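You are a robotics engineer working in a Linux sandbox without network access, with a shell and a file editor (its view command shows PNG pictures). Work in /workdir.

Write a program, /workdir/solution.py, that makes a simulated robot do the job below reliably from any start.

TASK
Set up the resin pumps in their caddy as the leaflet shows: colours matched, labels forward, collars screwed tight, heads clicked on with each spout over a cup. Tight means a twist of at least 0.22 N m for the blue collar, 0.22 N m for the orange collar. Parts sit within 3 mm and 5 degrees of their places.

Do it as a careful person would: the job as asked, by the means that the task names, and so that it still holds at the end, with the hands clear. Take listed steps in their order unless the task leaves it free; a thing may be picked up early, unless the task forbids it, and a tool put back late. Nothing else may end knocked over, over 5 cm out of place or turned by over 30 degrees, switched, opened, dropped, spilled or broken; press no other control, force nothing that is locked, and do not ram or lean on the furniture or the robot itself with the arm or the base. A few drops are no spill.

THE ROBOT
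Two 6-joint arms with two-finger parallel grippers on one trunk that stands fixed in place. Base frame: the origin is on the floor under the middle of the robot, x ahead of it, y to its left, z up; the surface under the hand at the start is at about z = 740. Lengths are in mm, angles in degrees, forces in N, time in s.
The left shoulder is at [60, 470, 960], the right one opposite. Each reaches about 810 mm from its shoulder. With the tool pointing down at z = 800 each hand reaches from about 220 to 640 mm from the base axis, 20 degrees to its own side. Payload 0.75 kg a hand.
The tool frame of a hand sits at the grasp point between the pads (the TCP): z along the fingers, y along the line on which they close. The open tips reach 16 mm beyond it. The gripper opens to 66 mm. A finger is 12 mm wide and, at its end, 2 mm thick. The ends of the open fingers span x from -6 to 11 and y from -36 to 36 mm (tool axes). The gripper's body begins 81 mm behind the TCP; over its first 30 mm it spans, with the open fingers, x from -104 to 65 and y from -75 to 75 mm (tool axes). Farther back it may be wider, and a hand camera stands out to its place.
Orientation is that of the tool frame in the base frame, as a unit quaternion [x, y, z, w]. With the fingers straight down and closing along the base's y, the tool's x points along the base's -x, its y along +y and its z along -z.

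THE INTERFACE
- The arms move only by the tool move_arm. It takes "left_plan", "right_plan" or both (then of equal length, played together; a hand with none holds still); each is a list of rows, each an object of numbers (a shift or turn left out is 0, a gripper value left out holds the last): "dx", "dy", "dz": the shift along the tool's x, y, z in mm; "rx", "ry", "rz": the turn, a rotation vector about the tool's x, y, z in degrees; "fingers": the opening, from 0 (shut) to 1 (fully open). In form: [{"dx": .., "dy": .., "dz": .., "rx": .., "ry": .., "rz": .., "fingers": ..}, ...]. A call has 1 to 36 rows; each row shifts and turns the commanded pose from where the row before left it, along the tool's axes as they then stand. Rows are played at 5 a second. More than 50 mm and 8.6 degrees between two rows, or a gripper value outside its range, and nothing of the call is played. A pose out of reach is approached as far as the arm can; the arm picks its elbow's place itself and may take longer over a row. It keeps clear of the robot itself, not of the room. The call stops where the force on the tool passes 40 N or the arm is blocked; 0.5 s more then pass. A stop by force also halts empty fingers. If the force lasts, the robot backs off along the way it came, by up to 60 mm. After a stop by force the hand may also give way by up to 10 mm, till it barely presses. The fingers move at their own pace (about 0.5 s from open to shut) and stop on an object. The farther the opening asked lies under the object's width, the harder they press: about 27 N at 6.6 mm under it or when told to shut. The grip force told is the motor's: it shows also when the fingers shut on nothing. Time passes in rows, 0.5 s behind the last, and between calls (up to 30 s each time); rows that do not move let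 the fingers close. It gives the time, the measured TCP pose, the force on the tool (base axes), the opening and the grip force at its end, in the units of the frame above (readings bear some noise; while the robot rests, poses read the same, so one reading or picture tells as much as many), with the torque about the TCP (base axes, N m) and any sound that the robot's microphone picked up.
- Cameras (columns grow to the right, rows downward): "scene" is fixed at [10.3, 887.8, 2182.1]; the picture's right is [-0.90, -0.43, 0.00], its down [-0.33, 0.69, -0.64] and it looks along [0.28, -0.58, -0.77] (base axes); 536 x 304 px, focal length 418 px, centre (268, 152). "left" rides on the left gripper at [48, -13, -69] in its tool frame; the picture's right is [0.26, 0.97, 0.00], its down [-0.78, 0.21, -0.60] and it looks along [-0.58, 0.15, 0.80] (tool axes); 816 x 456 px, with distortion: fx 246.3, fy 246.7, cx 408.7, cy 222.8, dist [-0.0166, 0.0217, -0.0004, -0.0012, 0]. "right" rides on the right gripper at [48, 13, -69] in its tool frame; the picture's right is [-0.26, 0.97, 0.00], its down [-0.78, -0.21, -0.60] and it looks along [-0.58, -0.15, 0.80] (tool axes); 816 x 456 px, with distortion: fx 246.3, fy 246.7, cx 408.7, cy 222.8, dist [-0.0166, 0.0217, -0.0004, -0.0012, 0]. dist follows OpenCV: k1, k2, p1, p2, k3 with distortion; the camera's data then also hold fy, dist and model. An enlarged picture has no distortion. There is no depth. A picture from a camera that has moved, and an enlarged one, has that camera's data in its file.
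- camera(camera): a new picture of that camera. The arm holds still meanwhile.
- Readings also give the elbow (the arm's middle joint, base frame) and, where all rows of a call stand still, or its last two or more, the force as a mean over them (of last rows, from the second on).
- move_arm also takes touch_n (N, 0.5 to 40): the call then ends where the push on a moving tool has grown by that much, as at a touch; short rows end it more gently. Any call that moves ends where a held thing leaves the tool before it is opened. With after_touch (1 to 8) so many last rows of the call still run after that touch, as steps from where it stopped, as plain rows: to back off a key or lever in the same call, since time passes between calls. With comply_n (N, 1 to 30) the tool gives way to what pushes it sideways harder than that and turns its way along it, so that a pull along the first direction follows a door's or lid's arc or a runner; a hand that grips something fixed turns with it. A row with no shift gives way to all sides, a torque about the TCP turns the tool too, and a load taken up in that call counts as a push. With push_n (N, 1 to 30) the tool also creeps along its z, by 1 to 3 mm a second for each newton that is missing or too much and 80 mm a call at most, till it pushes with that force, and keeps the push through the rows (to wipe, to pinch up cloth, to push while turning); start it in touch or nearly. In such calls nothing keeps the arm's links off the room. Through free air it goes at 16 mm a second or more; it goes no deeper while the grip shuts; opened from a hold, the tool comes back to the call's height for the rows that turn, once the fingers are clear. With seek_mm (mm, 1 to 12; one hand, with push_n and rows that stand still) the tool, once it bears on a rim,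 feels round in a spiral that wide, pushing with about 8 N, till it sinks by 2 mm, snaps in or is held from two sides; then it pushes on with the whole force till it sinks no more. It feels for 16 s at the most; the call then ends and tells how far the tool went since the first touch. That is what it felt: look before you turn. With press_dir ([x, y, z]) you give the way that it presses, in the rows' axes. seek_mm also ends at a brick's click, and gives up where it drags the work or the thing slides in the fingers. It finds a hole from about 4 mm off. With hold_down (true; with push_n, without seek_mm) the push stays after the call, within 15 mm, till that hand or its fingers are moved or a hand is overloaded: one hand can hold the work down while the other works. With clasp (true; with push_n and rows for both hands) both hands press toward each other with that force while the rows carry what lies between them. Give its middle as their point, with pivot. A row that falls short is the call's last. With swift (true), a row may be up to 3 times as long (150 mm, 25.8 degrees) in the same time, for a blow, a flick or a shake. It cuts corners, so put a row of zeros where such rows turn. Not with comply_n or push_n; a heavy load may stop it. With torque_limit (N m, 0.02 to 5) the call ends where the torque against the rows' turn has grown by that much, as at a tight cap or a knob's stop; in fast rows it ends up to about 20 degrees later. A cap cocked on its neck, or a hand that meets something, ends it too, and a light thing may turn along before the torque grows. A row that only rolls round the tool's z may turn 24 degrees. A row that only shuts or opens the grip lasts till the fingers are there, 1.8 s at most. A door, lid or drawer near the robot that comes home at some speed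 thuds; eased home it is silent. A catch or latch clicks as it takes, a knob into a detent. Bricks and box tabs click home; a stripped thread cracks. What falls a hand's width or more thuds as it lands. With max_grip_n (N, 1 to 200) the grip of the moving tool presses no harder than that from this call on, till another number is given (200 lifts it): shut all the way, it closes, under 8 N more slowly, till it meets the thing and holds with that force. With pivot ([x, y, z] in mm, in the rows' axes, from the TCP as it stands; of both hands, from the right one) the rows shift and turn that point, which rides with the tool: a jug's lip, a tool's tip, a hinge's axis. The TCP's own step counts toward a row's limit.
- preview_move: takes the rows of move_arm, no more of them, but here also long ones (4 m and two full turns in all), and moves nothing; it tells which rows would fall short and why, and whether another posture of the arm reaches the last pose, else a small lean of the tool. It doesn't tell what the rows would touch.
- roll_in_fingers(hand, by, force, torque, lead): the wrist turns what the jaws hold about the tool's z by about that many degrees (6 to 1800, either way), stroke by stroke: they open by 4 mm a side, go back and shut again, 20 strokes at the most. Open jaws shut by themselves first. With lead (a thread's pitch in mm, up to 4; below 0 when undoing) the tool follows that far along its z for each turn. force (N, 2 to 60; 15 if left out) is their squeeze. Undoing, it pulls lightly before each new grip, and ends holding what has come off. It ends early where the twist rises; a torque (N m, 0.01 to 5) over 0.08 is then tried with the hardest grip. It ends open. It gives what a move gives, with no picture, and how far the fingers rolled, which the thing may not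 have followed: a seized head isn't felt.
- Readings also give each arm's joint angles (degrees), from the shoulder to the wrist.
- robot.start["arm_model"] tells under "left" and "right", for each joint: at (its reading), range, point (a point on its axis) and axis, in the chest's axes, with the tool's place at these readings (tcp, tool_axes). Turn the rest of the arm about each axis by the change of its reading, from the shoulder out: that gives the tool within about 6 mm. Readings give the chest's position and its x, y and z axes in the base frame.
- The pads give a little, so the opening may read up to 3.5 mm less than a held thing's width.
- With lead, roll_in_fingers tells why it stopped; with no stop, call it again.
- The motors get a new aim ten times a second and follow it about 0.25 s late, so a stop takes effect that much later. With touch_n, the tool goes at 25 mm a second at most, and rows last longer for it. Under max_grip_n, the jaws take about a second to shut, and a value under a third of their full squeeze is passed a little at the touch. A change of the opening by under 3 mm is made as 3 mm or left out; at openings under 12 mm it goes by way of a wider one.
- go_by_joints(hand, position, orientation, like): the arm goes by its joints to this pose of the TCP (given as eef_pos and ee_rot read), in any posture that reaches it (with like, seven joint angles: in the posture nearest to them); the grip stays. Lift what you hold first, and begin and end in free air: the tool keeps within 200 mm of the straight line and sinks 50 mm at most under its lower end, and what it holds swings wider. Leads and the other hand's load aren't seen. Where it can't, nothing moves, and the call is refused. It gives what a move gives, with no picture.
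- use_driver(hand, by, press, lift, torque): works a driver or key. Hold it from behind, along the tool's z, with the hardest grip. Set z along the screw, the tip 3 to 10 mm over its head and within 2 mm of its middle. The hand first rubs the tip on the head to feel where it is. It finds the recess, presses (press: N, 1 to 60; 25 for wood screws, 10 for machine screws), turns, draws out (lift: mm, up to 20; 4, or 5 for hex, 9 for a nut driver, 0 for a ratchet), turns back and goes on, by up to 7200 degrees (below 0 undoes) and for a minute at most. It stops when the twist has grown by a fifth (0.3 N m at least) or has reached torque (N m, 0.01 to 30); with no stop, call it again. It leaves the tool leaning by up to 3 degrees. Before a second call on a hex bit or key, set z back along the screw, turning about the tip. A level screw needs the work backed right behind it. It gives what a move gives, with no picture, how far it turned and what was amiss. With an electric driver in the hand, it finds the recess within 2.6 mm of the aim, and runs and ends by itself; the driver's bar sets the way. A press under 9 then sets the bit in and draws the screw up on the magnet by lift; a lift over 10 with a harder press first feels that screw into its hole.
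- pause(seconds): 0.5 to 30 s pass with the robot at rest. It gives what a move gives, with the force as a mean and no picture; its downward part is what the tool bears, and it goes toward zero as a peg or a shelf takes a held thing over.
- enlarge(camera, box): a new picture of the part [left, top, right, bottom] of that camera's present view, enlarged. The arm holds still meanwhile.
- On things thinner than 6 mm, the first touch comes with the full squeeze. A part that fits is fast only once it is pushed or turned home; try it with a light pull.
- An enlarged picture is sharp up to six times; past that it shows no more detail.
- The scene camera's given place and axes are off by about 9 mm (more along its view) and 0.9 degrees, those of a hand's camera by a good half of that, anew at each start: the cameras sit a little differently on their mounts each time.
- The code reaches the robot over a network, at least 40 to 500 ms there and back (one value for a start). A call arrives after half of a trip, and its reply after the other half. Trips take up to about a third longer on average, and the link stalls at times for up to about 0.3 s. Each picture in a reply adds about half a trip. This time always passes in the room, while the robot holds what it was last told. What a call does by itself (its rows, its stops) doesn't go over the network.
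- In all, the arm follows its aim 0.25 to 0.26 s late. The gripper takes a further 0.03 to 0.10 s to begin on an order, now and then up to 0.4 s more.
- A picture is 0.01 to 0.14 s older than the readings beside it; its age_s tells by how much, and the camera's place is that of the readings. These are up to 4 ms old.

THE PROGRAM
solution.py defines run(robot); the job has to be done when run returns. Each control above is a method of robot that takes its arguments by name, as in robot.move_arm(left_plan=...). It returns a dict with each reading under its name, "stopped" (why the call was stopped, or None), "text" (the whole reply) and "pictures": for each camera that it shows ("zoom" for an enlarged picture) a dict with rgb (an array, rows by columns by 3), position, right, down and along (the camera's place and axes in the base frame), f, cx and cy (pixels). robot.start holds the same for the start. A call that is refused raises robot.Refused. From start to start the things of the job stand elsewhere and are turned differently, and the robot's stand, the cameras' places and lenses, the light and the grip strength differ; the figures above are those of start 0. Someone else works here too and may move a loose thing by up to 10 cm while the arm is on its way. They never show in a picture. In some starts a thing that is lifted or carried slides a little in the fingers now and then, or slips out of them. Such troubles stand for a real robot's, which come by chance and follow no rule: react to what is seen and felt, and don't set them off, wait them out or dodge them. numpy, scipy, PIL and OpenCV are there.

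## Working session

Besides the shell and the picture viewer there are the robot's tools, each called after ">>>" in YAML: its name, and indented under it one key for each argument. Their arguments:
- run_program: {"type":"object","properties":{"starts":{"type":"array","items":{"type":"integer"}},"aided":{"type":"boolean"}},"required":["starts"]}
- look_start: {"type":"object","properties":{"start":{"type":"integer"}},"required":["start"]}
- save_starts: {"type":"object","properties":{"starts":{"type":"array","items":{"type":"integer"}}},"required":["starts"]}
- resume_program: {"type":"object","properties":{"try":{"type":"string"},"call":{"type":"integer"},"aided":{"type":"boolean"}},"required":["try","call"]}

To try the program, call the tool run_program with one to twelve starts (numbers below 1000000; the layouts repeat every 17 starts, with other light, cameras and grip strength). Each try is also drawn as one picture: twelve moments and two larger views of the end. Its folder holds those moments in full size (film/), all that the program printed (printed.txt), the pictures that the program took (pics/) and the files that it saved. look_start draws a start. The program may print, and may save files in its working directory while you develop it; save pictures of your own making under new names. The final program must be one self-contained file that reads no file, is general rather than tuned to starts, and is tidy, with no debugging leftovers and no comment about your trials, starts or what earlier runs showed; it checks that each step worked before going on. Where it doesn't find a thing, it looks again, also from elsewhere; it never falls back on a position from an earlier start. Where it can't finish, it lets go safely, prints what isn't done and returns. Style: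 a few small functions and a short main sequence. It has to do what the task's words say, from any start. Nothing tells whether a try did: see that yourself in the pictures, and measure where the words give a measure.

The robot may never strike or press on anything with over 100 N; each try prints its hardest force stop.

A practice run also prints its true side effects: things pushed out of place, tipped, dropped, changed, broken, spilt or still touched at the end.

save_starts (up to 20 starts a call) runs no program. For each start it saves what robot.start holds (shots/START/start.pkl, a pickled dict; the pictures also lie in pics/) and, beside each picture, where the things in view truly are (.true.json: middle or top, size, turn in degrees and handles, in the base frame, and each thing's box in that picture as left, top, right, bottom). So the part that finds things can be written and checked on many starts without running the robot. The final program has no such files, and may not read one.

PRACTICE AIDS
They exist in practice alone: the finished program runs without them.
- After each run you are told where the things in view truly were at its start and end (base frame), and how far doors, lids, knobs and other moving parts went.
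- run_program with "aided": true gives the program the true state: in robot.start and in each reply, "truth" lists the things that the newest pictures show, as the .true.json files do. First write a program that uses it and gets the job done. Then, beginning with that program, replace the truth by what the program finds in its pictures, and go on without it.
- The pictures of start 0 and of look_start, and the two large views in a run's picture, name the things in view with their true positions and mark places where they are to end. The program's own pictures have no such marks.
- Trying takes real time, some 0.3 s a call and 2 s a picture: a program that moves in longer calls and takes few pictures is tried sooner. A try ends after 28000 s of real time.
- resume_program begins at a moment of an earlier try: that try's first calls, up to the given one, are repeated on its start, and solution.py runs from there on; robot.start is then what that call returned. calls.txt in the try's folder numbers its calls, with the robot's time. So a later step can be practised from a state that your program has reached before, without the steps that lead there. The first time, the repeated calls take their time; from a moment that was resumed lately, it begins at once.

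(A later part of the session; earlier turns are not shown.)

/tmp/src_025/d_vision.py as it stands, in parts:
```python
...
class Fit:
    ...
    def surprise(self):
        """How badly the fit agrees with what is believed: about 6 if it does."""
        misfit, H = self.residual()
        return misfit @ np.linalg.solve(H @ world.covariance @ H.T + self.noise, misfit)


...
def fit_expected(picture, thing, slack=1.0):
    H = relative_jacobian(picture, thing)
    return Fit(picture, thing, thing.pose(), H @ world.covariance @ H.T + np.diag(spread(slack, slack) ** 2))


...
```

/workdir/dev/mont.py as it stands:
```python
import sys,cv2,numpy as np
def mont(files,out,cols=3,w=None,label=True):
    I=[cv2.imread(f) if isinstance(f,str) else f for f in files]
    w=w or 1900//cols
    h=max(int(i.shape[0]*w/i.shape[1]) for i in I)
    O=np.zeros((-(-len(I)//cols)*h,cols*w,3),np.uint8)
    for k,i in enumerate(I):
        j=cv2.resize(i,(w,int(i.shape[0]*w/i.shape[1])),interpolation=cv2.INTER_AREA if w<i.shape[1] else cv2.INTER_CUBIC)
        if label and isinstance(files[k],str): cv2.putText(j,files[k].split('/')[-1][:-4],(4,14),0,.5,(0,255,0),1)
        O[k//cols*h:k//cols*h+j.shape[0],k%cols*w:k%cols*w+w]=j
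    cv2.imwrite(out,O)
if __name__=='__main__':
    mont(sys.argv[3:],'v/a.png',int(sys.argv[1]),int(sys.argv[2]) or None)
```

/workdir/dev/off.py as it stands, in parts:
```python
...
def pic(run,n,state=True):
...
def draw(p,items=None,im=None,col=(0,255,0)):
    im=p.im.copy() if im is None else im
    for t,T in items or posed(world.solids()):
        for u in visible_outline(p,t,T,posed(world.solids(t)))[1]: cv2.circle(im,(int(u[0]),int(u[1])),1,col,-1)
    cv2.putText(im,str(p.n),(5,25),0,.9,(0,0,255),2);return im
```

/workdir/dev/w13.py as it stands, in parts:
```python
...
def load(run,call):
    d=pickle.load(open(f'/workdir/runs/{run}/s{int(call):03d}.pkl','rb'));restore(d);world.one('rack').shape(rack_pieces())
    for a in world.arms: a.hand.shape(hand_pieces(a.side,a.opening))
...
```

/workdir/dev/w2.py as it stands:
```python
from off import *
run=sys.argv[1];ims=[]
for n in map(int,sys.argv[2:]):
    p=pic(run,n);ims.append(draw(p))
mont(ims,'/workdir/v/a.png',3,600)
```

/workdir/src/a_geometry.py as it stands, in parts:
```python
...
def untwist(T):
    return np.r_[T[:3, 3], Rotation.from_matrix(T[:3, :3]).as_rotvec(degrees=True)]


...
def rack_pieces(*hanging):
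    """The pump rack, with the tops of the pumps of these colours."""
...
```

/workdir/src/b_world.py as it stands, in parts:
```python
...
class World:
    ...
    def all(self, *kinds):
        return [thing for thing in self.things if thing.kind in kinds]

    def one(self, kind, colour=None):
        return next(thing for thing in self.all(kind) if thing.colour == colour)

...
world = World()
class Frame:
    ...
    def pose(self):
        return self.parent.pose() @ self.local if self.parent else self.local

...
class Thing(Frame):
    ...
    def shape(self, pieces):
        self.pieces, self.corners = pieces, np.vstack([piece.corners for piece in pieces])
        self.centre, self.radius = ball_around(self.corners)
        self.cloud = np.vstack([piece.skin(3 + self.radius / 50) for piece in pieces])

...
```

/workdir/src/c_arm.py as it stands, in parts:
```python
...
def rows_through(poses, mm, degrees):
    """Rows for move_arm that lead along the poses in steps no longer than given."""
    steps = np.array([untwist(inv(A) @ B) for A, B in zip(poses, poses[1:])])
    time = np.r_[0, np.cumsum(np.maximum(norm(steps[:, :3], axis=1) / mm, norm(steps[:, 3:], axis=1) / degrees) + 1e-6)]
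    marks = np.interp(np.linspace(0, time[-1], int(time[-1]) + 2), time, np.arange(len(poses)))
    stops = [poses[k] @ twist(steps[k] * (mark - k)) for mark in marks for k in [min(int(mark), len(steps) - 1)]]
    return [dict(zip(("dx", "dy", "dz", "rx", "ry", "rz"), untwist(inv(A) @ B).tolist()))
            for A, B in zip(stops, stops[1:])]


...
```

>>> run_program:
  starts: [2,4,5,6,7,8,9,10,12,13,15,16]
  aided: true

```text
start 2: the program ran to its end; ended at 1320 s after 741 calls; force stops 0; side effects: none; picture: runs/026_start2/film.png
truly, at the start (base frame, mm): pump caddy middle [625.0, -94.0, 760.0], turned -103.0 degrees; square resin bottle middle [670.0, 126.0, 812.0], turned 176.0 degrees; blue pump middle [642.0, -388.0, 830.0], turned -93.0 degrees; dosing cup middle [456.0, 58.0, 769.0], turned -93.0 degrees; square hardener bottle middle [610.0, 238.0, 812.0], turned -111.0 degrees; orange pump middle [647.0, -308.0, 830.0], turned -93.0 degrees; dosing cup middle [497.0, 142.0, 769.0], turned 81.0 degrees; blue collar middle [634.0, -446.0, 757.0], turned 133.0 degrees; blue pump head middle [501.0, -327.0, 758.0], turned -123.0 degrees; orange collar middle [458.0, -250.0, 754.0], turned -85.0 degrees; orange pump head middle [558.0, -413.0, 758.0], turned 108.0 degrees; pump board middle [570.0, -343.0, 806.0], turned -93.0 degrees
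truly, at the end (base frame, mm): pump caddy middle [329.0, -72.0, 760.0], turned -179.0 degrees; square resin bottle middle [385.0, -99.0, 820.0], turned -179.0 degrees; dosing cup middle [385.0, -38.0, 777.0], turned 171.0 degrees; square hardener bottle middle [275.0, -101.0, 820.0], turned -178.0 degrees; dosing cup middle [276.0, -39.0, 777.0], turned 56.0 degrees; blue collar middle [385.0, -99.0, 880.0], turned 146.0 degrees; blue pump head middle [385.0, -73.0, 921.0], turned 180.0 degrees; orange collar middle [275.0, -101.0, 880.0], turned 29.0 degrees; orange pump head middle [275.0, -75.0, 921.0], turned -180.0 degrees; pump board middle [569.0, -345.0, 806.0], turned -93.0 degrees
All done.

start 4: the program ran to its end; ended at 1409 s after 814 calls; force stops 0; side effects: none; picture: runs/026_start4/film.png
truly, at the start (base frame, mm): pump caddy middle [536.0, -50.0, 760.0], turned -10.0 degrees; square resin bottle middle [586.0, 122.0, 812.0], turned 122.0 degrees; blue pump middle [621.0, -330.0, 830.0], turned -85.0 degrees; dosing cup middle [423.0, 140.0, 769.0], turned 19.0 degrees; square hardener bottle middle [529.0, 219.0, 812.0], turned -13.0 degrees; orange pump middle [614.0, -250.0, 830.0], turned -85.0 degrees; dosing cup middle [435.0, 273.0, 769.0], turned -27.0 degrees; blue collar middle [562.0, -188.0, 755.0], turned -146.0 degrees; blue pump head middle [491.0, -297.0, 758.0], turned 94.0 degrees; orange collar middle [420.0, -234.0, 755.0], turned -176.0 degrees; orange pump head middle [519.0, -359.0, 771.0], turned 95.0 degrees; bottle board middle [512.0, 212.0, 744.0], turned -102.0 degrees; pump board middle [542.0, -296.0, 806.0], turned -85.0 degrees
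truly, at the end (base frame, mm): pump caddy middle [332.0, -83.0, 760.0], turned 177.0 degrees; square resin bottle middle [386.0, -114.0, 820.0], turned 176.0 degrees; blue pump middle [386.0, -114.0, 842.0], turned -39.0 degrees; dosing cup middle [391.0, -53.0, 777.0], turned -84.0 degrees; square hardener bottle middle [276.0, -108.0, 820.0], turned 177.0 degrees; orange pump middle [276.0, -109.0, 842.0], turned -85.0 degrees; dosing cup middle [279.0, -46.0, 777.0], turned -104.0 degrees; blue collar middle [386.0, -114.0, 880.0], turned -66.0 degrees; blue pump head middle [388.0, -88.0, 921.0], turned 175.0 degrees; orange collar middle [276.0, -108.0, 880.0], turned -93.0 degrees; orange pump head middle [278.0, -83.0, 921.0], turned 176.0 degrees; pump board middle [537.0, -296.0, 806.0], turned -85.0 degrees; bottle board middle [512.0, 212.0, 744.0], turned -102.0 degrees
the caddy is not where it was
the blue bottle cannot be set down as it is held
the fingers did not get hold of the blue collar
All done.

start 5: the program ran to its end; ended at 1746 s after 1005 calls; force stops 0; side effects: none; picture: runs/026_start5/film.png
truly, at the start (base frame, mm): pump caddy middle [518.0, -95.0, 760.0], turned -90.0 degrees; square resin bottle middle [664.0, 181.0, 768.0], turned -8.0 degrees; blue pump middle [570.0, -397.0, 830.0], turned -88.0 degrees; dosing cup middle [460.0, 142.0, 769.0], turned 104.0 degrees; square hardener bottle middle [470.0, 252.0, 812.0], turned -117.0 degrees; orange pump middle [568.0, -317.0, 830.0], turned -88.0 degrees; dosing cup middle [563.0, 91.0, 769.0], turned 45.0 degrees; blue collar middle [520.0, -268.0, 757.0], turned -35.0 degrees; blue pump head middle [379.0, -377.0, 752.0], turned 174.0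 degrees; orange collar middle [609.0, -450.0, 754.0], turned 21.0 degrees; orange pump head middle [441.0, -512.0, 752.0], turned -67.0 degrees; bottle board middle [467.0, 161.0, 744.0], turned -71.0 degrees; pump board middle [494.0, -359.0, 806.0], turned -88.0 degrees
truly, at the end (base frame, mm): pump caddy middle [347.0, -90.0, 760.0], turned -178.0 degrees; square resin bottle middle [403.0, -115.0, 820.0], turned -178.0 degrees; blue pump middle [403.0, -116.0, 842.0], turned -81.0 degrees; dosing cup middle [399.0, -54.0, 777.0], turned 95.0 degrees; square hardener bottle middle [293.0, -121.0, 820.0], turned -178.0 degrees; orange pump middle [294.0, -121.0, 842.0], turned -85.0 degrees; dosing cup middle [289.0, -57.0, 777.0], turned 12.0 degrees; blue collar middle [403.0, -115.0, 880.0], turned 103.0 degrees; blue pump head middle [402.0, -90.0, 921.0], turned -177.0 degrees; orange collar middle [293.0, -121.0, 880.0], turned 62.0 degrees; orange pump head middle [294.0, -95.0, 921.0], turned -180.0 degrees; pump board middle [494.0, -359.0, 806.0], turned -88.0 degrees
the blue collar does not go into its place
the orange head does not go into its place
the orange head does not go into its place
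All done.

start 6: the program ran to its end; ended at 2086 s after 1107 calls; force stops 0; side effects: none; picture: runs/026_start6/film.png
truly, at the start (base frame, mm): pump caddy middle [576.0, -98.0, 760.0], turned 84.0 degrees; square resin bottle middle [550.0, 118.0, 812.0], turned -60.0 degrees; blue pump middle [595.0, -391.0, 830.0], turned -93.0 degrees; dosing cup middle [451.0, 126.0, 769.0], turned 10.0 degrees; square hardener bottle middle [617.0, 224.0, 812.0], turned -111.0 degrees; orange pump middle [599.0, -311.0, 830.0], turned -93.0 degrees; dosing cup middle [448.0, 220.0, 769.0], turned -8.0 degrees; blue collar middle [535.0, -282.0, 757.0], turned -93.0 degrees; blue pump head middle [501.0, -366.0, 758.0], turned 99.0 degrees; orange collar middle [400.0, -409.0, 754.0], turned -21.0 degrees; orange pump head middle [506.0, -443.0, 755.0], turned -63.0 degrees; pump board middle [522.0, -347.0, 806.0], turned -93.0 degrees; bottle board middle [517.0, 140.0, 744.0], turned -92.0 degrees
truly, at the end (base frame, mm): pump caddy middle [340.0, -75.0, 760.0], turned 170.0 degrees; square resin bottle middle [390.0, -112.0, 820.0], turned 170.0 degrees; dosing cup middle [401.0, -49.0, 777.0], turned -53.0 degrees; square hardener bottle middle [281.0, -94.0, 820.0], turned 170.0 degrees; dosing cup middle [292.0, -32.0, 777.0], turned -72.0 degrees; blue collar middle [390.0, -112.0, 880.0], turned 166.0 degrees; blue pump head middle [395.0, -86.0, 921.0], turned 170.0 degrees; orange collar middle [281.0, -94.0, 880.0], turned 155.0 degrees; orange pump head middle [287.0, -68.0, 921.0], turned 169.0 degrees; pump board middle [522.0, -347.0, 806.0], turned -93.0 degrees
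the caddy does not come within reach
the caddy does not come within reach
the blue bottle cannot be set down as it is held
the blue collar is not screwed tight
the orange head does not go into its place
All done.

start 7: the program ran to its end; ended at 1573 s after 781 calls; force stops 0; side effects: none; picture: runs/026_start7/film.png
truly, at the start (base frame, mm): pump caddy middle [518.0, -95.0, 760.0], turned -90.0 degrees; square resin bottle middle [618.0, 80.0, 812.0], turned 1.0 degrees; blue pump middle [593.0, -394.0, 830.0], turned -86.0 degrees; dosing cup middle [474.0, 147.0, 769.0], turned -172.0 degrees; square hardener bottle middle [571.0, 215.0, 812.0], turned -114.0 degrees; orange pump middle [588.0, -314.0, 830.0], turned -86.0 degrees; dosing cup middle [457.0, 255.0, 769.0], turned -179.0 degrees; blue collar middle [625.0, -253.0, 753.0], turned -168.0 degrees; blue pump head middle [537.0, -407.0, 758.0], turned 180.0 degrees; orange collar middle [401.0, -379.0, 755.0], turned 128.0 degrees; orange pump head middle [454.0, -493.0, 753.0], turned -16.0 degrees; bottle board middle [538.0, 168.0, 744.0], turned -91.0 degrees; pump board middle [516.0, -359.0, 806.0], turned -86.0 degrees
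truly, at the end (base frame, mm): pump caddy middle [342.0, -90.0, 760.0], turned -176.0 degrees; square resin bottle middle [399.0, -114.0, 820.0], turned -174.0 degrees; dosing cup middle [395.0, -51.0, 777.0], turned 108.0 degrees; square hardener bottle middle [290.0, -122.0, 820.0], turned -176.0 degrees; dosing cup middle [286.0, -61.0, 777.0], turned 177.0 degrees; blue collar middle [399.0, -114.0, 880.0], turned -171.0 degrees; blue pump head middle [397.0, -89.0, 921.0], turned -175.0 degrees; orange collar middle [290.0, -122.0, 880.0], turned -119.0 degrees; orange pump head middle [287.0, -95.0, 921.0], turned -174.0 degrees; pump board middle [514.0, -355.0, 806.0], turned -87.0 degrees
All done.

start 8: the program ran to its end; ended at 1501 s after 838 calls; force stops 0; side effects: none; picture: runs/026_start8/film.png
truly, at the start (base frame, mm): pump caddy middle [518.0, -95.0, 760.0], turned -90.0 degrees; square resin bottle middle [599.0, 62.0, 812.0], turned 75.0 degrees; blue pump middle [587.0, -401.0, 830.0], turned -91.0 degrees; dosing cup middle [472.0, 66.0, 769.0], turned -104.0 degrees; square hardener bottle middle [531.0, 345.0, 768.0], turned -89.0 degrees; orange pump middle [589.0, -321.0, 830.0], turned -91.0 degrees; dosing cup middle [371.0, 257.0, 756.0], turned -96.0 degrees; blue collar middle [406.0, -361.0, 757.0], turned -135.0 degrees; blue pump head middle [514.0, -355.0, 768.0], turned -118.0 degrees; orange collar middle [465.0, -261.0, 757.0], turned 126.0 degrees; orange pump head middle [427.0, -524.0, 752.0], turned 102.0 degrees; bottle board middle [518.0, 150.0, 744.0], turned -90.0 degrees; pump board middle [513.0, -360.0, 806.0], turned -91.0 degrees
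truly, at the end (base frame, mm): pump caddy middle [339.0, -88.0, 760.0], turned -174.0 degrees; square resin bottle middle [397.0, -110.0, 820.0], turned -174.0 degrees; dosing cup middle [390.0, -47.0, 777.0], turned -110.0 degrees; square hardener bottle middle [287.0, -121.0, 820.0], turned -175.0 degrees; dosing cup middle [281.0, -59.0, 777.0], turned 33.0 degrees; blue collar middle [397.0, -110.0, 880.0], turned -113.0 degrees; blue pump head middle [395.0, -84.0, 921.0], turned -176.0 degrees; orange collar middle [287.0, -121.0, 880.0], turned -33.0 degrees; orange pump head middle [284.0, -95.0, 921.0], turned -174.0 degrees; pump board middle [510.0, -362.0, 806.0], turned -91.0 degrees
All done.

start 9: the program ran to its end; ended at 600 s after 417 calls; force stops 0; side effects: none; picture: runs/026_start9/film.png
truly, at the start (base frame, mm): pump caddy middle [584.0, -39.0, 760.0], turned 20.0 degrees; square resin bottle middle [550.0, 172.0, 812.0], turned 172.0 degrees; blue pump middle [632.0, -344.0, 830.0], turned -97.0 degrees; dosing cup middle [442.0, 242.0, 756.0], turned 117.0 degrees; square hardener bottle middle [651.0, 312.0, 809.0], turned -133.0 degrees; orange pump middle [641.0, -265.0, 830.0], turned -97.0 degrees; dosing cup middle [523.0, 307.0, 769.0], turned -54.0 degrees; blue collar middle [466.0, -394.0, 754.0], turned -111.0 degrees; blue pump head middle [535.0, -278.0, 771.0], turned 83.0 degrees; orange collar middle [462.0, -236.0, 757.0], turned 99.0 degrees; orange pump head middle [500.0, -330.0, 758.0], turned -127.0 degrees; bottle board middle [584.0, 201.0, 744.0], turned -100.0 degrees; pump board middle [562.0, -296.0, 806.0], turned -97.0 degrees
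truly, at the end (base frame, mm): pump caddy middle [347.0, -86.0, 760.0], turned 167.0 degrees; square resin bottle middle [550.0, 172.0, 812.0], turned 172.0 degrees; blue pump middle [632.0, -344.0, 830.0], turned -97.0 degrees; dosing cup middle [442.0, 242.0, 756.0], turned 117.0 degrees; square hardener bottle middle [651.0, 312.0, 809.0], turned -133.0 degrees; orange pump middle [641.0, -265.0, 830.0], turned -97.0 degrees; dosing cup middle [523.0, 307.0, 769.0], turned -54.0 degrees; blue collar middle [466.0, -394.0, 754.0], turned -111.0 degrees; blue pump head middle [535.0, -278.0, 771.0], turned 83.0 degrees; orange collar middle [462.0, -236.0, 757.0], turned 99.0 degrees; orange pump head middle [500.0, -330.0, 758.0], turned -127.0 degrees; pump board middle [562.0, -296.0, 806.0], turned -97.0 degrees
the caddy is not where it was
the caddy does not come within reach
the caddy does not come within reach
the caddy does not come within reach
Not done: caddy within reach, bottles in their pockets, blue pump in its bottle, orange pump in its bottle, blue collar tight, orange collar tight, blue head clicked on, orange head clicked on, cup under the blue spout, cup under the orange spout, last look

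start 10: the program ran to its end; ended at 1327 s after 699 calls; force stops 0; side effects: none; picture: runs/026_start10/film.png
truly, at the start (base frame, mm): pump caddy middle [547.0, -99.0, 760.0], turned -93.0 degrees; square resin bottle middle [470.0, 165.0, 812.0], turned -145.0 degrees; blue pump middle [589.0, -403.0, 830.0], turned -86.0 degrees; dosing cup middle [405.0, 74.0, 769.0], turned 103.0 degrees; square hardener bottle middle [552.0, 252.0, 812.0], turned 139.0 degrees; orange pump middle [584.0, -323.0, 830.0], turned -86.0 degrees; dosing cup middle [438.0, 281.0, 756.0], turned -168.0 degrees; blue collar middle [619.0, -269.0, 754.0], turned -168.0 degrees; blue pump head middle [412.0, -385.0, 758.0], turned 19.0 degrees; orange collar middle [399.0, -290.0, 757.0], turned 70.0 degrees; orange pump head middle [558.0, -497.0, 753.0], turned 20.0 degrees; bottle board middle [501.0, 157.0, 744.0], turned -80.0 degrees; pump board middle [512.0, -368.0, 806.0], turned -86.0 degrees
truly, at the end (base frame, mm): pump caddy middle [344.0, -89.0, 760.0], turned 178.0 degrees; square resin bottle middle [399.0, -119.0, 820.0], turned 178.0 degrees; dosing cup middle [402.0, -58.0, 777.0], turned 87.0 degrees; square hardener bottle middle [289.0, -115.0, 820.0], turned 177.0 degrees; dosing cup middle [292.0, -51.0, 777.0], turned 31.0 degrees; blue collar middle [399.0, -119.0, 880.0], turned 168.0 degrees; blue pump head middle [399.0, -92.0, 921.0], turned 180.0 degrees; orange collar middle [289.0, -115.0, 880.0], turned 43.0 degrees; orange pump head middle [291.0, -89.0, 921.0], turned 177.0 degrees; pump board middle [511.0, -369.0, 806.0], turned -86.0 degrees
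the blue collar is not where it was
All done.

start 12: the program ran to its end; ended at 760 s after 431 calls; force stops 0; side effects: none; picture: runs/026_start12/film.png
truly, at the start (base frame, mm): pump caddy middle [535.0, -36.0, 760.0], turned -26.0 degrees; square resin bottle middle [582.0, 136.0, 812.0], turned -72.0 degrees; blue pump middle [616.0, -315.0, 830.0], turned -90.0 degrees; dosing cup middle [378.0, 155.0, 756.0], turned 98.0 degrees; square hardener bottle middle [642.0, 384.0, 768.0], turned -25.0 degrees; orange pump middle [616.0, -235.0, 830.0], turned -90.0 degrees; dosing cup middle [500.0, 252.0, 769.0], turned 73.0 degrees; blue collar middle [551.0, -210.0, 757.0], turned -90.0 degrees; blue pump head middle [512.0, -260.0, 771.0], turned 90.0 degrees; orange collar middle [460.0, -204.0, 757.0], turned -122.0 degrees; orange pump head middle [525.0, -361.0, 753.0], turned 148.0 degrees; bottle board middle [518.0, 200.0, 744.0], turned -90.0 degrees; pump board middle [541.0, -275.0, 806.0], turned -90.0 degrees
truly, at the end (base frame, mm): pump caddy middle [336.0, -83.0, 760.0], turned 177.0 degrees; square resin bottle middle [646.0, -43.0, 768.0], turned 69.0 degrees; blue pump middle [615.0, -324.0, 830.0], turned -86.0 degrees; dosing cup middle [378.0, 155.0, 756.0], turned 98.0 degrees; square hardener bottle middle [642.0, 384.0, 768.0], turned -25.0 degrees; orange pump middle [610.0, -245.0, 830.0], turned -87.0 degrees; dosing cup middle [500.0, 252.0, 769.0], turned 73.0 degrees; blue collar middle [544.0, -223.0, 757.0], turned -86.0 degrees; blue pump head middle [508.0, -275.0, 771.0], turned 93.0 degrees; orange collar middle [453.0, -222.0, 757.0], turned -118.0 degrees; orange pump head middle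 [527.0, -376.0, 753.0], turned 151.0 degrees; pump board middle [538.0, -289.0, 806.0], turned -87.0 degrees; bottle board middle [518.0, 200.0, 744.0], turned -90.0 degrees
the caddy is not where it was
the left arm was stopped: stopped in row 1 (left hand): the held thing left the tool; the commanded pose is now the measured one
the blue bottle does not get to its place
the blue bottle does not get to its place
the blue bottle does not get to its place
Not done: bottles in their pockets, blue pump in its bottle, orange pump in its bottle, blue collar tight, orange collar tight, blue head clicked on, orange head clicked on, cup under the blue spout, cup under the orange spout, last look

start 13: the program ran to its end; ended at 1526 s after 755 calls; force stops 0; side effects: none; picture: runs/026_start13/film.png
truly, at the start (base frame, mm): pump caddy middle [541.0, -92.0, 760.0], turned -98.0 degrees; square resin bottle middle [488.0, 94.0, 812.0], turned 40.0 degrees; blue pump middle [595.0, -388.0, 830.0], turned -89.0 degrees; dosing cup middle [541.0, 197.0, 769.0], turned -46.0 degrees; square hardener bottle middle [626.0, 258.0, 812.0], turned 126.0 degrees; orange pump middle [593.0, -308.0, 830.0], turned -89.0 degrees; dosing cup middle [390.0, 258.0, 756.0], turned -87.0 degrees; blue collar middle [399.0, -403.0, 754.0], turned 63.0 degrees; blue pump head middle [477.0, -346.0, 758.0], turned 170.0 degrees; orange collar middle [454.0, -263.0, 757.0], turned 99.0 degrees; orange pump head middle [561.0, -456.0, 755.0], turned 54.0 degrees; pump board middle [519.0, -350.0, 806.0], turned -89.0 degrees; bottle board middle [539.0, 168.0, 744.0], turned -85.0 degrees
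truly, at the end (base frame, mm): pump caddy middle [342.0, -89.0, 760.0], turned -179.0 degrees; square resin bottle middle [398.0, -115.0, 820.0], turned -179.0 degrees; dosing cup middle [398.0, -55.0, 777.0], turned -64.0 degrees; square hardener bottle middle [288.0, -118.0, 820.0], turned -179.0 degrees; dosing cup middle [288.0, -57.0, 777.0], turned 19.0 degrees; blue collar middle [398.0, -115.0, 880.0], turned -18.0 degrees; blue pump head middle [398.0, -90.0, 921.0], turned 180.0 degrees; orange collar middle [288.0, -118.0, 880.0], turned -45.0 degrees; orange pump head middle [287.0, -92.0, 921.0], turned -179.0 degrees; pump board middle [519.0, -352.0, 806.0], turned -88.0 degrees
All done.

start 15: the program ran to its end; ended at 933 s after 506 calls; force stops 0; side effects: none; picture: runs/026_start15/film.png
truly, at the start (base frame, mm): pump caddy middle [517.0, -94.0, 760.0], turned -91.0 degrees; square resin bottle middle [668.0, 106.0, 791.0], turned -91.0 degrees; blue pump middle [603.0, -383.0, 830.0], turned -90.0 degrees; dosing cup middle [484.0, 243.0, 769.0], turned -18.0 degrees; square hardener bottle middle [614.0, 188.0, 812.0], turned -86.0 degrees; orange pump middle [602.0, -303.0, 830.0], turned -90.0 degrees; dosing cup middle [531.0, 63.0, 769.0], turned -89.0 degrees; blue collar middle [635.0, -234.0, 753.0], turned -159.0 degrees; blue pump head middle [357.0, -311.0, 752.0], turned 144.0 degrees; orange collar middle [592.0, -436.0, 757.0], turned 109.0 degrees; orange pump head middle [505.0, -456.0, 752.0], turned 31.0 degrees; bottle board middle [505.0, 146.0, 744.0], turned -88.0 degrees; pump board middle [528.0, -343.0, 806.0], turned -90.0 degrees
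truly, at the end (base frame, mm): pump caddy middle [517.0, -94.0, 760.0], turned -91.0 degrees; square resin bottle middle [668.0, 106.0, 791.0], turned -91.0 degrees; blue pump middle [603.0, -383.0, 830.0], turned -90.0 degrees; dosing cup middle [484.0, 243.0, 769.0], turned -18.0 degrees; square hardener bottle middle [614.0, 188.0, 812.0], turned -86.0 degrees; orange pump middle [602.0, -303.0, 830.0], turned -90.0 degrees; dosing cup middle [531.0, 63.0, 769.0], turned -89.0 degrees; blue collar middle [635.0, -234.0, 753.0], turned -159.0 degrees; blue pump head middle [357.0, -311.0, 752.0], turned 144.0 degrees; orange collar middle [592.0, -436.0, 757.0], turned 109.0 degrees; orange pump head middle [505.0, -456.0, 752.0], turned 31.0 degrees; pump board middle [528.0, -343.0, 806.0], turned -90.0 degrees
cannot find the bottle
cannot find the bottle
cannot find the bottle
cannot find the bottle
Not done: finding the parts, caddy within reach, bottles in their pockets, blue pump in its bottle, orange pump in its bottle, blue collar tight, orange collar tight, blue head clicked on, orange head clicked on, cup under the blue spout, cup under the orange spout, last look

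start 16: the program ran to its end; ended at 1717 s after 893 calls; force stops 0; side effects: none; picture: runs/026_start16/film.png
truly, at the start (base frame, mm): pump caddy middle [503.0, -78.0, 760.0], turned 170.0 degrees; square resin bottle middle [496.0, 193.0, 812.0], turned -126.0 degrees; blue pump middle [624.0, -394.0, 830.0], turned -92.0 degrees; dosing cup middle [516.0, 83.0, 769.0], turned -123.0 degrees; square hardener bottle middle [590.0, 239.0, 812.0], turned -140.0 degrees; orange pump middle [626.0, -314.0, 830.0], turned -92.0 degrees; dosing cup middle [384.0, 135.0, 756.0], turned -75.0 degrees; blue collar middle [559.0, -343.0, 757.0], turned -42.0 degrees; blue pump head middle [391.0, -250.0, 752.0], turned -18.0 degrees; orange collar middle [432.0, -375.0, 754.0], turned -140.0 degrees; orange pump head middle [510.0, -446.0, 754.0], turned 43.0 degrees; pump board middle [550.0, -352.0, 806.0], turned -92.0 degrees; bottle board middle [524.0, 152.0, 744.0], turned -92.0 degrees
truly, at the end (base frame, mm): pump caddy middle [347.0, -79.0, 760.0], turned 171.0 degrees; square resin bottle middle [397.0, -115.0, 820.0], turned 171.0 degrees; blue pump middle [397.0, -115.0, 842.0], turned -43.0 degrees; dosing cup middle [408.0, -53.0, 777.0], turned -131.0 degrees; square hardener bottle middle [288.0, -98.0, 820.0], turned 170.0 degrees; orange pump middle [289.0, -99.0, 842.0], turned -88.0 degrees; dosing cup middle [299.0, -39.0, 777.0], turned -34.0 degrees; blue collar middle [397.0, -115.0, 880.0], turned -174.0 degrees; blue pump head middle [402.0, -90.0, 921.0], turned 169.0 degrees; orange collar middle [288.0, -98.0, 880.0], turned 33.0 degrees; orange pump head middle [293.0, -73.0, 921.0], turned 170.0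 degrees; pump board middle [547.0, -352.0, 806.0], turned -91.0 degrees
the caddy does not come within reach
the caddy is not where it was
the blue bottle has slipped out of the fingers
All done.
```

```bash
cd /workdir/dev && cp -r ../src /tmp/src_026; for s in 9 6 16 4 12; do echo == $s; grep -E ">> drag|fused caddy|!! drag" ../runs/026_start$s/log.txt | awk '/drag/{if(last)print last; last=""; print $1,$3,$4,$5,$6,$7,$8,$9,$10; next}{last=$0}' | grep -v ">> drag" | sed 's/.*err/ /' | head -26 | tr '\n' ';' | sed 's/ tilt 0\/0//g; s/  */ /g'; echo; done; W=140 ./lg 026_start9 200 232 | grep -v PIC
```

```text
== 9
 [-2.4 4.6 0.3] yaw 20/20; [-1.9 4.5 0.3] yaw 20/20;[73 !! drag_caddy the caddy is not where it; [-2.6 4. -0.1] yaw 19/19; [-2.7 3.2 -0.1] yaw 151/151; [-4. 3.4 -0. ] yaw 156/155; [-3.8 2.8 -0. ] yaw 163/162; [-4. 3.7 -0. ] yaw 163/162; [-4. 3.5 -0. ] yaw 162/162; [-4.4 3.7 -0. ] yaw 163/162; [-4.2 3.8 -0. ] yaw 164/164; [-3.9 3.9 -0. ] yaw 164/164; [-4.2 3.8 -0. ] yaw 165/164; [-4.3 3.6 -0. ] yaw 165/164; [-4.6 3.7 -0. ] yaw 165/164; [-4.8 3.8 -0. ] yaw 165/164; [-4.1 3.4 -0. ] yaw 166/165; [-4.5 3.5 0. ] yaw 166/165; [-4.4 3.6 -0. ] yaw 166/165; [-4.5 3.5 -0. ] yaw 166/165;
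== 6
 [ 1.8 -3.2 0.1] yaw 84/84; [ 1.7 -3.3 0.2] yaw 84/84; [ 2. -1.8 0. ] yaw 151/152; [ 2. -1.7 0. ] yaw 166/166; [ 1.6 -1.3 0. ] yaw 169/170; [ 1.2 -1.3 0. ] yaw 169/170; [ 1.2 -1.2 0. ] yaw 169/170; [ 1.2 -1.4 0. ] yaw 169/170; [ 1.1 -1.2 0. ] yaw 169/170; [ 0.9 -1. 0. ] yaw 170/170; [ 0.9 -1.2 0. ] yaw 170/170; [ 0.6 -1. 0. ] yaw 170/170; [ 0.4 -1.2 0. ] yaw 170/170; [ 0.4 -0.9 0. ] yaw 170/170; [ 0.4 -1.1 0. ] yaw 170/170; [ 0.3 -0.9 0. ] yaw 170/170; [ 0. -0.9 0. ] yaw 170/170;
== 16
 [-0.4 -0.2 -0. ] yaw 170/170; [-0.2 -0.5 0.1] yaw 170/170; [-0.3 -0.4 0. ] yaw 168/168; [-0.6 -0.4 -0. ] yaw 169/168; [-0.6 -0.4 0. ] yaw 169/168; [-0.7 -0.3 0. ] yaw 169/169; [-0.8 -1.1 0. ] yaw 169/169; [-0.5 -1.1 0. ] yaw 169/169; [-1.3 -1.2 0. ] yaw 169/169;[200 !! drag_caddy the caddy is not where it; [-0.9 -0.4 0. ] yaw 173/173; [-0.7 -0.8 0. ] yaw 172/171;
== 4
 [6.6 2.7 0.2] yaw -9/-10; [7.9 2.8 0.3] yaw -9/-10; [ 7.6 0.5 -0. ] yaw -152/-152; [ 7.1 -0.4 0. ] yaw -165/-166; [7.1 0. 0. ] yaw -166/-166; [ 7.8 -0.7 0. ] yaw -166/-167;[135 !! drag_caddy the caddy is not where it; [ 8.1 1.7 -0. ] yaw -165/-166;
== 12
 [ 2.2 10. 0. ] yaw -25/-26; [ 2.7 10.4 0.1] yaw -25/-26; [ 3.8 7.5 -0. ] yaw -154/-155;[91 !! drag_caddy the caddy is not where it; [ 3.2 7.6 -0. ] yaw -154/-155;
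[201] caddy q 0.95 seen 0.86 chi 21 [-4.5 3.8 -0. ] tilt 0/0 yaw 163/162
[202] caddy q 0.89 seen 0.87 chi 1 [-4.7 4.1 -0. ] tilt 0/0 yaw 163/162
[203] right 10 [345.0, -113.2, 821.9] F [6.5, 7.6, -3.5] w 66.1 
[204] right 4 [337.6, -110.2, 822.4] F [-0.8, -0.7, -3.9] w 66.1 
[205] right 3 [343.2, -109.8, 823.6] F [-1.6, -0.9, -5.0] w 66.1 
[206] caddy q 0.88 seen 0.72 chi 1 [-4.4 3.8 -0. ] tilt 0/0 yaw 163/162
[207] right 6 [342.2, -111.5, 802.8] F [0.2, 1.4, 2.3] w 66.1 
[208] caddy q 0.89 seen 0.69 chi 0 [-4.4 3.7 -0. ] tilt 0/0 yaw 163/162
[209] right 5 [340.8, -111.1, 778.8] F [-0.3, 2.4, 3.3] w 66.1 
[209] fine [1.5 -0.2 -0.3] z 778.3
[210] right 3 [342.7, -112.3, 776.4] F [1.5, 2.5, 2.8] w 66.1 
[211] right 2 {'max_grip_n': 200} [342.5, -112.6, 776.3] F [2.7, 4.1, 3.5] w 52.5 
[212] right 10 [342.1, -111.9, 776.5] F [-5.8, -7.6, 0.2] w 56.3 
[213] right 3 [342.5, -111.3, 776.5] F [-2.4, -5.3, 2.0] w 57.4 
[214] right 6 {'comply_n': 1} [342.7, -110.5, 776.8] F [-3.0, -8.5, -1.1] w 56.7 
[214] >> let_go right 66.0
[215] right 2 [339.8, -105.9, 778.3] F [-4.5, -7.5, 1.9] w 66.1 
[216] right 6 [336.5, -103.4, 818.7] F [0.0, 0.6, -5.7] w 66.1 
[216] >> drag_caddy caddy
[216] >> locate caddy 1 
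[217] right 6 [339.6, -116.6, 954.5] F [-0.5, 0.0, -5.2] w 66.1 
[220] right 13 [232.5, -30.5, 909.5] F [-0.4, -11.9, 0.2] w 66.1 
[222] caddy q 0.94 seen 0.86 chi 18 [-4.3 3.5 -0. ] tilt 0/0 yaw 164/164
[223] caddy q 0.90 seen 0.88 chi 1 [-4.5 4. -0. ] tilt 0/0 yaw 164/164
[224] right 10 [344.5, -112.4, 823.6] F [6.5, 8.1, -3.3] w 66.1 
[225] caddy q 0.91 seen 0.73 chi 0 [-4.1 3.9 -0. ] tilt 0/0 yaw 164/164
[226] right 6 [339.3, -110.3, 803.3] F [1.0, 0.4, 3.2] w 66.1 
[227] right 4 [343.1, -111.0, 803.9] F [-5.6, -6.0, 1.2] w 66.1 
[228] caddy q 0.88 seen 0.68 chi 0 [-4.2 3.8 -0. ] tilt 0/0 yaw 164/164
[229] right 6 [343.4, -111.1, 778.9] F [0.9, 2.3, 2.8] w 66.1 
[230] right 2 {'max_grip_n': 200} [343.2, -111.2, 778.6] F [-1.0, 0.6, 4.6] w 52.5 
[231] right 10 [343.5, -108.5, 778.3] F [3.1, 3.6, 5.2] w 55.6 
[232] right 5 [343.0, -108.9, 778.0] F [7.3, 7.8, -6.6] w 57.0 
```

```bash
cd /workdir/dev && for s in 9 6 4 12 16 2 10; do echo == $s; awk '/>> drag_caddy/{d=1} />> install/{d=0} d' ../runs/026_start$s/log.txt | grep -A4 max_grip_n | grep move_arm | head -9 | sed 's/ t[0-9]*\]/]/; s/move_arm //; s/  */ /g' | cut -c1-120 | grep -v max_grip; done;  W=140 ./lg 026_start4 128 136;  W=140 ./lg 026_start12 84 93
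```

```text
== 9
[91] right 36 {} [347.9, -74.8, 780.1] F [6.2, 12.9, -4.6] w 61.2 
[92] right 21 {} [349.0, -112.3, 782.6] F [5.6, 5.0, -1.4] w 65.8 
[93] right 6 {} [348.7, -113.1, 783.0] F [-1.9, -10.5, 1.5] w 65.5 
[94] right 6 {'comply_n': 1} [349.5, -111.5, 782.6] F [2.8, -7.5, 0.0] w 63.0 
[113] right 15 {} [347.3, -114.5, 778.2] F [-2.3, -4.9, 4.4] w 59.5 
[114] right 4 {} [347.8, -113.2, 777.9] F [7.4, 0.8, 7.0] w 61.6 
[115] right 6 {'comply_n': 1} [347.8, -113.0, 778.0] F [4.5, -6.0, 1.6] w 59.8 
== 6
[84] right 36 {} [391.3, -129.1, 789.3] F [-6.1, -2.3, 1.4] w 58.8 stopped in row 36 (right hand): the arm was blocked; 
[85] right 6 {'comply_n': 1} [391.3, -129.2, 789.0] F [-3.1, -0.6, 3.6] w 58.0 
[86] right 2 {} [392.5, -130.3, 789.2] F [-1.9, -1.8, 1.4] w 66.0 
[100] right 14 {} [370.5, -122.1, 779.6] F [18.1, -0.8, -3.9] w 57.6 
[101] right 8 {} [337.9, -105.4, 780.7] F [19.0, 0.6, -0.1] w 57.5 
[102] right 6 {'comply_n': 1} [331.9, -101.9, 781.4] F [6.7, -9.8, -2.8] w 56.8 
== 4
[77] right 36 {} [431.1, -83.3, 786.3] F [5.0, -6.1, 5.1] w 63.1 
[78] right 25 {} [348.3, -112.5, 799.8] F [9.2, 8.3, 16.3] w 65.4 
[79] right 7 {} [347.5, -114.5, 799.3] F [-3.3, -5.2, -0.9] w 0.0 stopped in row 1 (right hand): the held thing left the
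[80] right 6 {'comply_n': 1} [348.7, -114.8, 799.3] F [-2.8, -4.1, -0.2] w 0.0 
[96] right 14 {} [337.2, -121.3, 777.4] F [8.0, -1.0, -0.1] w 58.1 
[97] right 5 {} [333.2, -119.0, 778.6] F [2.4, -10.6, -2.6] w 58.3 
[98] right 6 {'comply_n': 1} [332.9, -118.2, 779.2] F [-1.5, -11.5, -5.6] w 57.4 
== 12
[78] right 36 {} [414.8, -77.9, 790.1] F [6.0, -8.3, 3.2] w 57.8 
[79] right 20 {} [360.0, -120.7, 795.0] F [14.8, 12.0, 0.2] w 64.5 
[80] right 7 {} [356.8, -123.2, 794.4] F [15.5, 1.0, 15.2] w 64.3 
[81] right 6 {'comply_n': 1} [355.9, -123.5, 794.0] F [4.0, -2.8, 4.4] w 61.3 
[107] right 15 {} [358.6, -125.7, 777.1] F [17.0, 6.0, -2.9] w 52.8 
[108] right 6 {} [340.9, -121.7, 778.7] F [15.9, -1.2, -2.8] w 52.5 
[109] right 6 {'comply_n': 1} [338.6, -120.7, 778.7] F [11.1, -2.7, 0.8] w 52.5 
== 16
[101] right 25 {} [374.4, -122.5, 779.9] F [17.3, 2.9, -12.4] w 54.2 
[102] right 9 {} [351.5, -109.4, 780.8] F [15.0, -11.7, 6.7] w 54.5 
[103] right 6 {'comply_n': 1} [350.2, -108.8, 780.6] F [11.0, -6.9, 2.6] w 54.4 
[116] right 8 {} [337.9, -108.1, 775.3] F [-9.2, -10.5, 1.1] w 54.6 
[117] right 4 {} [338.0, -107.2, 774.7] F [2.3, 2.8, 7.3] w 55.7 
[118] right 6 {'comply_n': 1} [338.0, -106.7, 774.6] F [2.1, 0.3, 3.0] w 55.4 
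== 2
[94] right 21 {} [516.0, -173.3, 773.7] F [-2.9, -9.5, 1.9] w 7.8 
[95] right 7 {} [505.9, -169.4, 773.9] F [17.0, 7.6, -0.9] w 7.0 
[96] right 6 {'comply_n': 1} [503.8, -168.4, 773.9] F [12.0, 6.1, -0.2] w 6.5 
[112] right 34 {} [534.7, -120.9, 785.8] F [-6.9, -5.4, 0.0] w 8.6 stopped in row 6 (right hand): the held thing left th
[113] right 6 {'comply_n': 1} [534.7, -120.9, 785.8] F [-5.6, -4.1, 1.1] w 8.3 
[114] right 2 {} [539.1, -124.9, 788.0] F [-1.0, -2.0, 0.1] w 65.8 
== 10
[95] right 36 {} [420.1, -142.6, 781.7] F [10.0, -12.2, 0.8] w 55.1 
[96] right 8 {} [381.6, -132.1, 781.7] F [17.1, -6.1, 7.5] w 55.1 
[97] right 9 {} [362.5, -125.0, 780.9] F [2.8, 6.0, 1.5] w 54.1 stopped in row 9 (right hand): the arm was blocked; the 
[98] right 6 {'comply_n': 1} [362.5, -125.0, 780.9] F [0.6, 4.2, 1.1] w 54.1 
[110] right 9 {} [360.8, -128.8, 778.7] F [4.2, -15.4, 3.4] w 53.3 
[111] right 7 {} [351.3, -115.3, 778.2] F [7.6, -17.7, 0.4] w 53.3 
[112] right 6 {'comply_n': 1} [347.9, -111.4, 778.4] F [1.5, -15.0, -0.4] w 52.5 
[128] right 6 {'comply_n': 1} [331.2, -118.0, 778.7] F [-1.8, -6.0, 1.4] w 56.0 
[128] >> let_go right 66.0
[129] right 2 [331.1, -116.5, 778.8] F [-1.1, -6.4, 2.2] w 65.9 
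[130] right 6 [328.7, -111.8, 822.4] F [0.5, -1.0, -4.1] w 65.9 
[130] >> drag_caddy caddy
[130] >> locate caddy 1 
[131] right 6 [299.2, -72.5, 942.1] F [-0.1, 0.5, -3.9] w 65.9 
[132] PIC 49 right f 548
[132] caddy q 0.92 seen 0.95 chi 14 [7.8 -0.7 0. ] tilt 0/0 yaw -166/-167
[133] right 6 [332.9, -125.3, 824.2] F [-0.5, -0.7, 1.6] w 65.9 
[134] PIC 50 right f 350
[135] PIC 51 right f 245
[135] !! drag_caddy the caddy is not where it was
[135] !! bring_caddy the caddy is not where it was
[135] 
[135] >> recover
[135] >> bring_caddy
[135] >> drag_caddy caddy
[135] >> locate caddy 1 
[136] right 6 [292.3, -90.4, 942.5] F [0.1, 0.6, -4.3] w 65.9 
[84] right 6 [359.6, -68.3, 947.0] F [-2.3, -1.4, -5.7] w 66.0 
[85] PIC 36 right f 504
[86] PIC 37 right f 388
[86] caddy q 0.92 seen 0.95 chi 37 [3.9 7.6 -0. ] tilt 0/0 yaw -154/-155
[87] PIC 38 right f 460
[87] caddy q 0.92 seen 0.96 chi 0 [3.8 7.5 -0. ] tilt 0/0 yaw -154/-155
[88] right 6 [349.7, -128.3, 825.0] F [5.6, 8.4, -2.8] w 66.0 
[89] right 4 [352.0, -129.4, 821.8] F [-0.6, 0.4, 2.8] w 66.0 
[90] PIC 39 right f 318
[91] PIC 40 right f 245
[91] !! drag_caddy the caddy is not where it was
[91] !! bring_caddy the caddy is not where it was
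[91] 
[91] >> recover
[91] >> bring_caddy
[91] >> drag_caddy caddy
[91] >> locate caddy 1 
[92] right 6 [308.5, -91.9, 949.5] F [2.0, -0.2, -3.9] w 66.0 
[93] PIC 41 right f 523
```

```bash
cd /workdir/dev && cat > w14.py <<'E'
"""w14.py kind colour RUN:pic ... : what the expected fit gives"""
from off import *
kind,colour=sys.argv[1:3];ims=[]
for a in sys.argv[3:]:
    run,n=a.split(':');p=pic(run,int(n))
    if world.one('caddy').known and any(t.known for t in world.all('pump')): world.one('rack').shape(rack_pieces())
    t=world.all(kind)[int(colour)] if colour.isdigit() else world.one(kind,None if colour=='-' else colour)
    f=fit_expected(p,t,.5);print(a,'q',round(f.quality,2),'seen',round(f.seen,2),'chi',f.quality and round(f.surprise()),untwist(inv(t.pose())@f.T),'known',t.known)
    ims.append(draw(p,[(t,f.T)],draw(p),(0,0,255)))
mont(ims,'/workdir/v/a.png',3,600)
E
grep -B3 "!! drag_caddy" ../runs/026_start{9,16}/log.txt | grep PIC; python3 w14.py caddy - 026_start4:50 026_start4:51 026_start12:39
```

```text
../runs/026_start9/log.txt-[72 t135] PIC 33 right f 356
../runs/026_start9/log.txt-[73 t135] PIC 34 right f 245
../runs/026_start16/log.txt-[199 t366] PIC 62 right f 366
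../runs/026_start16/log.txt-[200 t366] PIC 63 right f 245
026_start4:50 q 0.01 seen 0.61 chi 0 [-0.1 -0.1  0.1 -0.   0.   0. ] known True
026_start4:51 q 0.07 seen 0.61 chi 1 [ 0.7  0.3 -0.3  0.  -0.1 -0.1] known True
026_start12:39 q 0.04 seen 0.56 chi 0 [-0.2  0.4  0.2  0.   0.1 -0.1] known True
```

View /workdir/v/a.png

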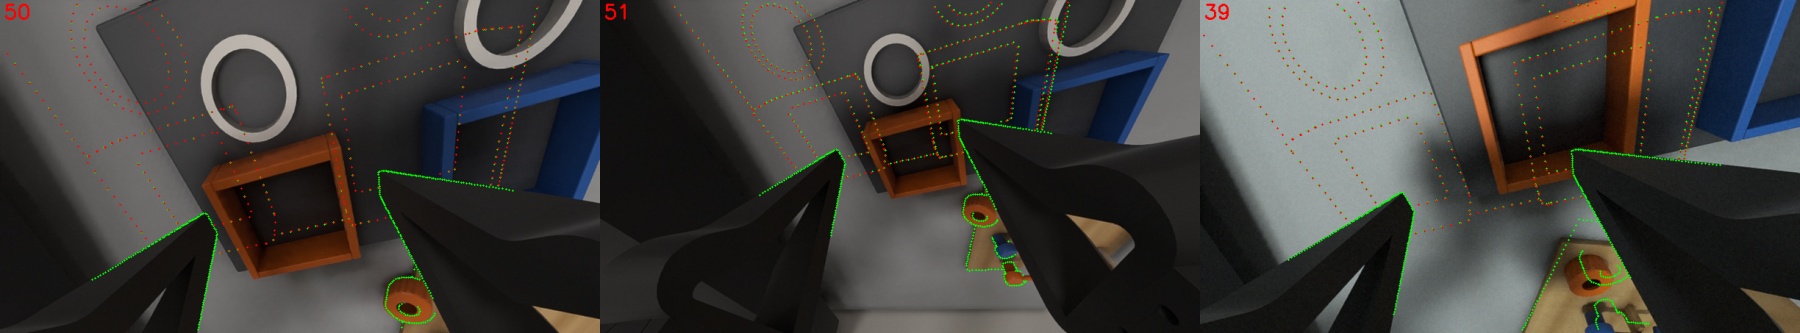

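```bash
cd /workdir/dev && python3 - <<'E'
import pickle
calls,_=pickle.load(open('/workdir/runs/026_start9/calls.pkl','rb'))
for c in (91,92,93,113,114,212,213,214): print(c,calls[c-1][2]['right_ft_torque'],calls[c-1][2]['right_gripper_width'])
E
./ls_ 026_start12 110 | cut -c1-1100; grep -c draw_out ../runs/026_start*/log.txt
```

```text
91 [-0.79, -0.26, -1.53] 61.2
92 [-0.09, 0.1, -1.79] 65.8
93 [-0.03, -0.1, -1.82] 65.5
113 [-0.03, 0.08, -2.06] 59.5
114 [-0.09, 0.71, -2.09] 61.6
212 [0.12, -0.21, -1.64] 56.3
213 [-0.03, 0.35, -1.68] 57.4
214 [0.11, 0.0, -0.32] 56.7
[111] drag_caddy caddy 
[113] install bottle [116] SITS blue bottle [317.3 -9.1 0.1 110.9] [116] plan 2.0 left w27.4 h180 lean-60 at[-4.3 0. 121.5] None [393. -106.8 756. ] 
[127] !! install the left arm was stopped: stopped in row 1 (left hand): the held thing left the tool; the commanded pose is now the measured one [127] recover 
[129] install blue bottle [129] scan 15 [136] SITS blue bottle [236.4 8.5 89. 89.8] [136] plan none [149] ease 14.1 [153] refit 0 [155] SITS blue bottle [236.2 8. 89. 119.7] [155] plan none [169] ease 14.3 [173] refit 0 [175] SITS blue bottle [236. 8.5 89.1 108. ] [175] plan none [189] ease 14.3 [193] refit 0 [195] SITS blue bottle [236. 8.3 89.1 113.2] [195] plan none [212] ease 14.2 [216] refit 0 [218] SITS blue bottle [236.1 8.6 89.2 114.1] [218] plan none [232] ease 13.9 
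[234] !! install the blue bottle does not get to its place [234] recover 
[234] install blue bottle [236] refit 0 [238] SITS blue bottle [236.3 8.6 89. 113.7] [238] plan none [254] ease 14.3 [258] refit 0 [260] SITS blue bottle [236.3 8.6 89. 114.3] [260] plan none [276] ease 13.7 [280] refit 0 [282] SITS blue bottle [236.3 8.7 89.1 110.2] [282] plan none [294] ease 14.1 [298] refit 0 [300] SITS blue bottle [236.3 8.6 89. 114.6] [300] plan none [316] ease 14.2 [320] refit 0 [322] SITS blue bottle [235.9 9.3 89.4 97.8] [322] plan none [334] ease 14.4 
[336] !! install the blue bottle does not get to its place [336] recover 
[336] install blue bottle [338] refit 0 [340] SITS blue bottle [236.2 8.8 89.1 112.2] [340] plan none [352] ease 14.3 [356] refit 0 [358] SITS blue bottle [235.7 8.7 89.1 109.9] [358] plan none [371] ease 14.0 [375] refit 0 [377] SITS blue bottle [236.2 8.7 89.1 102.5] [377] plan none [389] ease 14.0 [393] refit 0 [395] SITS blue bottle [236.1 8.7 89.1 114.1] [395] plan none [409] ease 13.8 [413] refit 0 [415] SITS blue bottle [236.3 8.6 89. 111.2] [415] plan none [428] ease 13.1 
[430] !! install the blue bottle does not get to its place [430] recover [431] real 550 
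../runs/026_start10/log.txt:2
../runs/026_start12/log.txt:15
../runs/026_start13/log.txt:0
../runs/026_start15/log.txt:0
../runs/026_start16/log.txt:0
../runs/026_start2/log.txt:0
../runs/026_start4/log.txt:0
../runs/026_start5/log.txt:0
../runs/026_start6/log.txt:0
../runs/026_start7/log.txt:1
../runs/026_start8/log.txt:0
../runs/026_start9/log.txt:0
```

```bash
cd /workdir/dev && cat w3.py; grep -E "PIC|fused .*bottle" ../runs/026_start15/log.txt | sed 's/ t[0-9]*\]/]/' | awk 'NR>10 && NR<40' | tr '\n' ' ' | cut -c1-1200; python3 w2.py 026_start15 22 23 24 25 26 27
```

```text
from off import *
run=sys.argv[1];kind=sys.argv[2];ims=[]
for n in map(int,sys.argv[3:]):
    p=pic(run,n);thing=[t for t in world.things if str(t)==kind][0];thing.known=False
    spots=likely_spots(p,thing);print(n,'spots',spots)
    found=sorted([g for s in spots for g in guesses(p,thing,s)],key=lambda g:-g[0])
    doubt=np.diag(spread(2+thing.radius/12,7 if thing.kind in LIES else 3)**2)
    for score,T in found[:2]:
        fit=Fit(p,thing,Fit(p,thing,T,doubt).T,doubt/2);a,told=match(p,thing,fit.T)
        print('  score %.2f q %.2f agree %.2f told %.2f seen %.2f'%(score,fit.quality,a,told,fit.seen),fit.T[:3,3],round(yaw_of(fit.T)))
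        ims.append(draw(p,[(thing,fit.T)],draw(p,[(thing,T)],col=(255,0,255))))
    ev=evidence(p,np.ones(p.size[::-1],bool),thing,0*np.ones(p.size[::-1]))[...,0]
    ims.append(cv2.cvtColor(np.uint8(127+127*ev),8))
mont(ims,'/workdir/v/a.png',3,600)
[23] PIC 11 left f 486 [26] PIC 12 right f 390 [28] PIC 13 right f 372 [30] PIC 14 right f 466 [32] PIC 15 right f 276 [34] PIC 16 right f 371 [36] PIC 17 right f 354 [38] PIC 18 right f 332 [41] PIC 19 left f 346 [41]   fused bottle q 0.92 seen 1.00 chi 0 err [ 2.8  3.8 -4.7] tilt 1/0 yaw 4/-86 [41]   fused bottle q 0.91 seen 1.00 chi 0 err [ 2.8  3.8 -4.7] tilt 1/0 yaw 4/-86 [43] PIC 20 left f 346 [45] PIC 21 left f 352 [47] PIC 22 left f 364 [50] PIC 23 right f 331 [53] PIC 24 left f 355 [56] PIC 25 right f 363 [59] PIC 26 left f 355 [61] PIC 27 left f 370 [64] PIC 28 right f 365 [67] PIC 29 left f 350 [70] PIC 30 right f 334 [73] PIC 31 left f 380 [76] PIC 32 right f 339 [79] PIC 33 left f 350 [82] PIC 34 right f 329 [85] PIC 35 left f 336 [88] PIC 36 right f 352 [91] PIC 37 left f 366 
```

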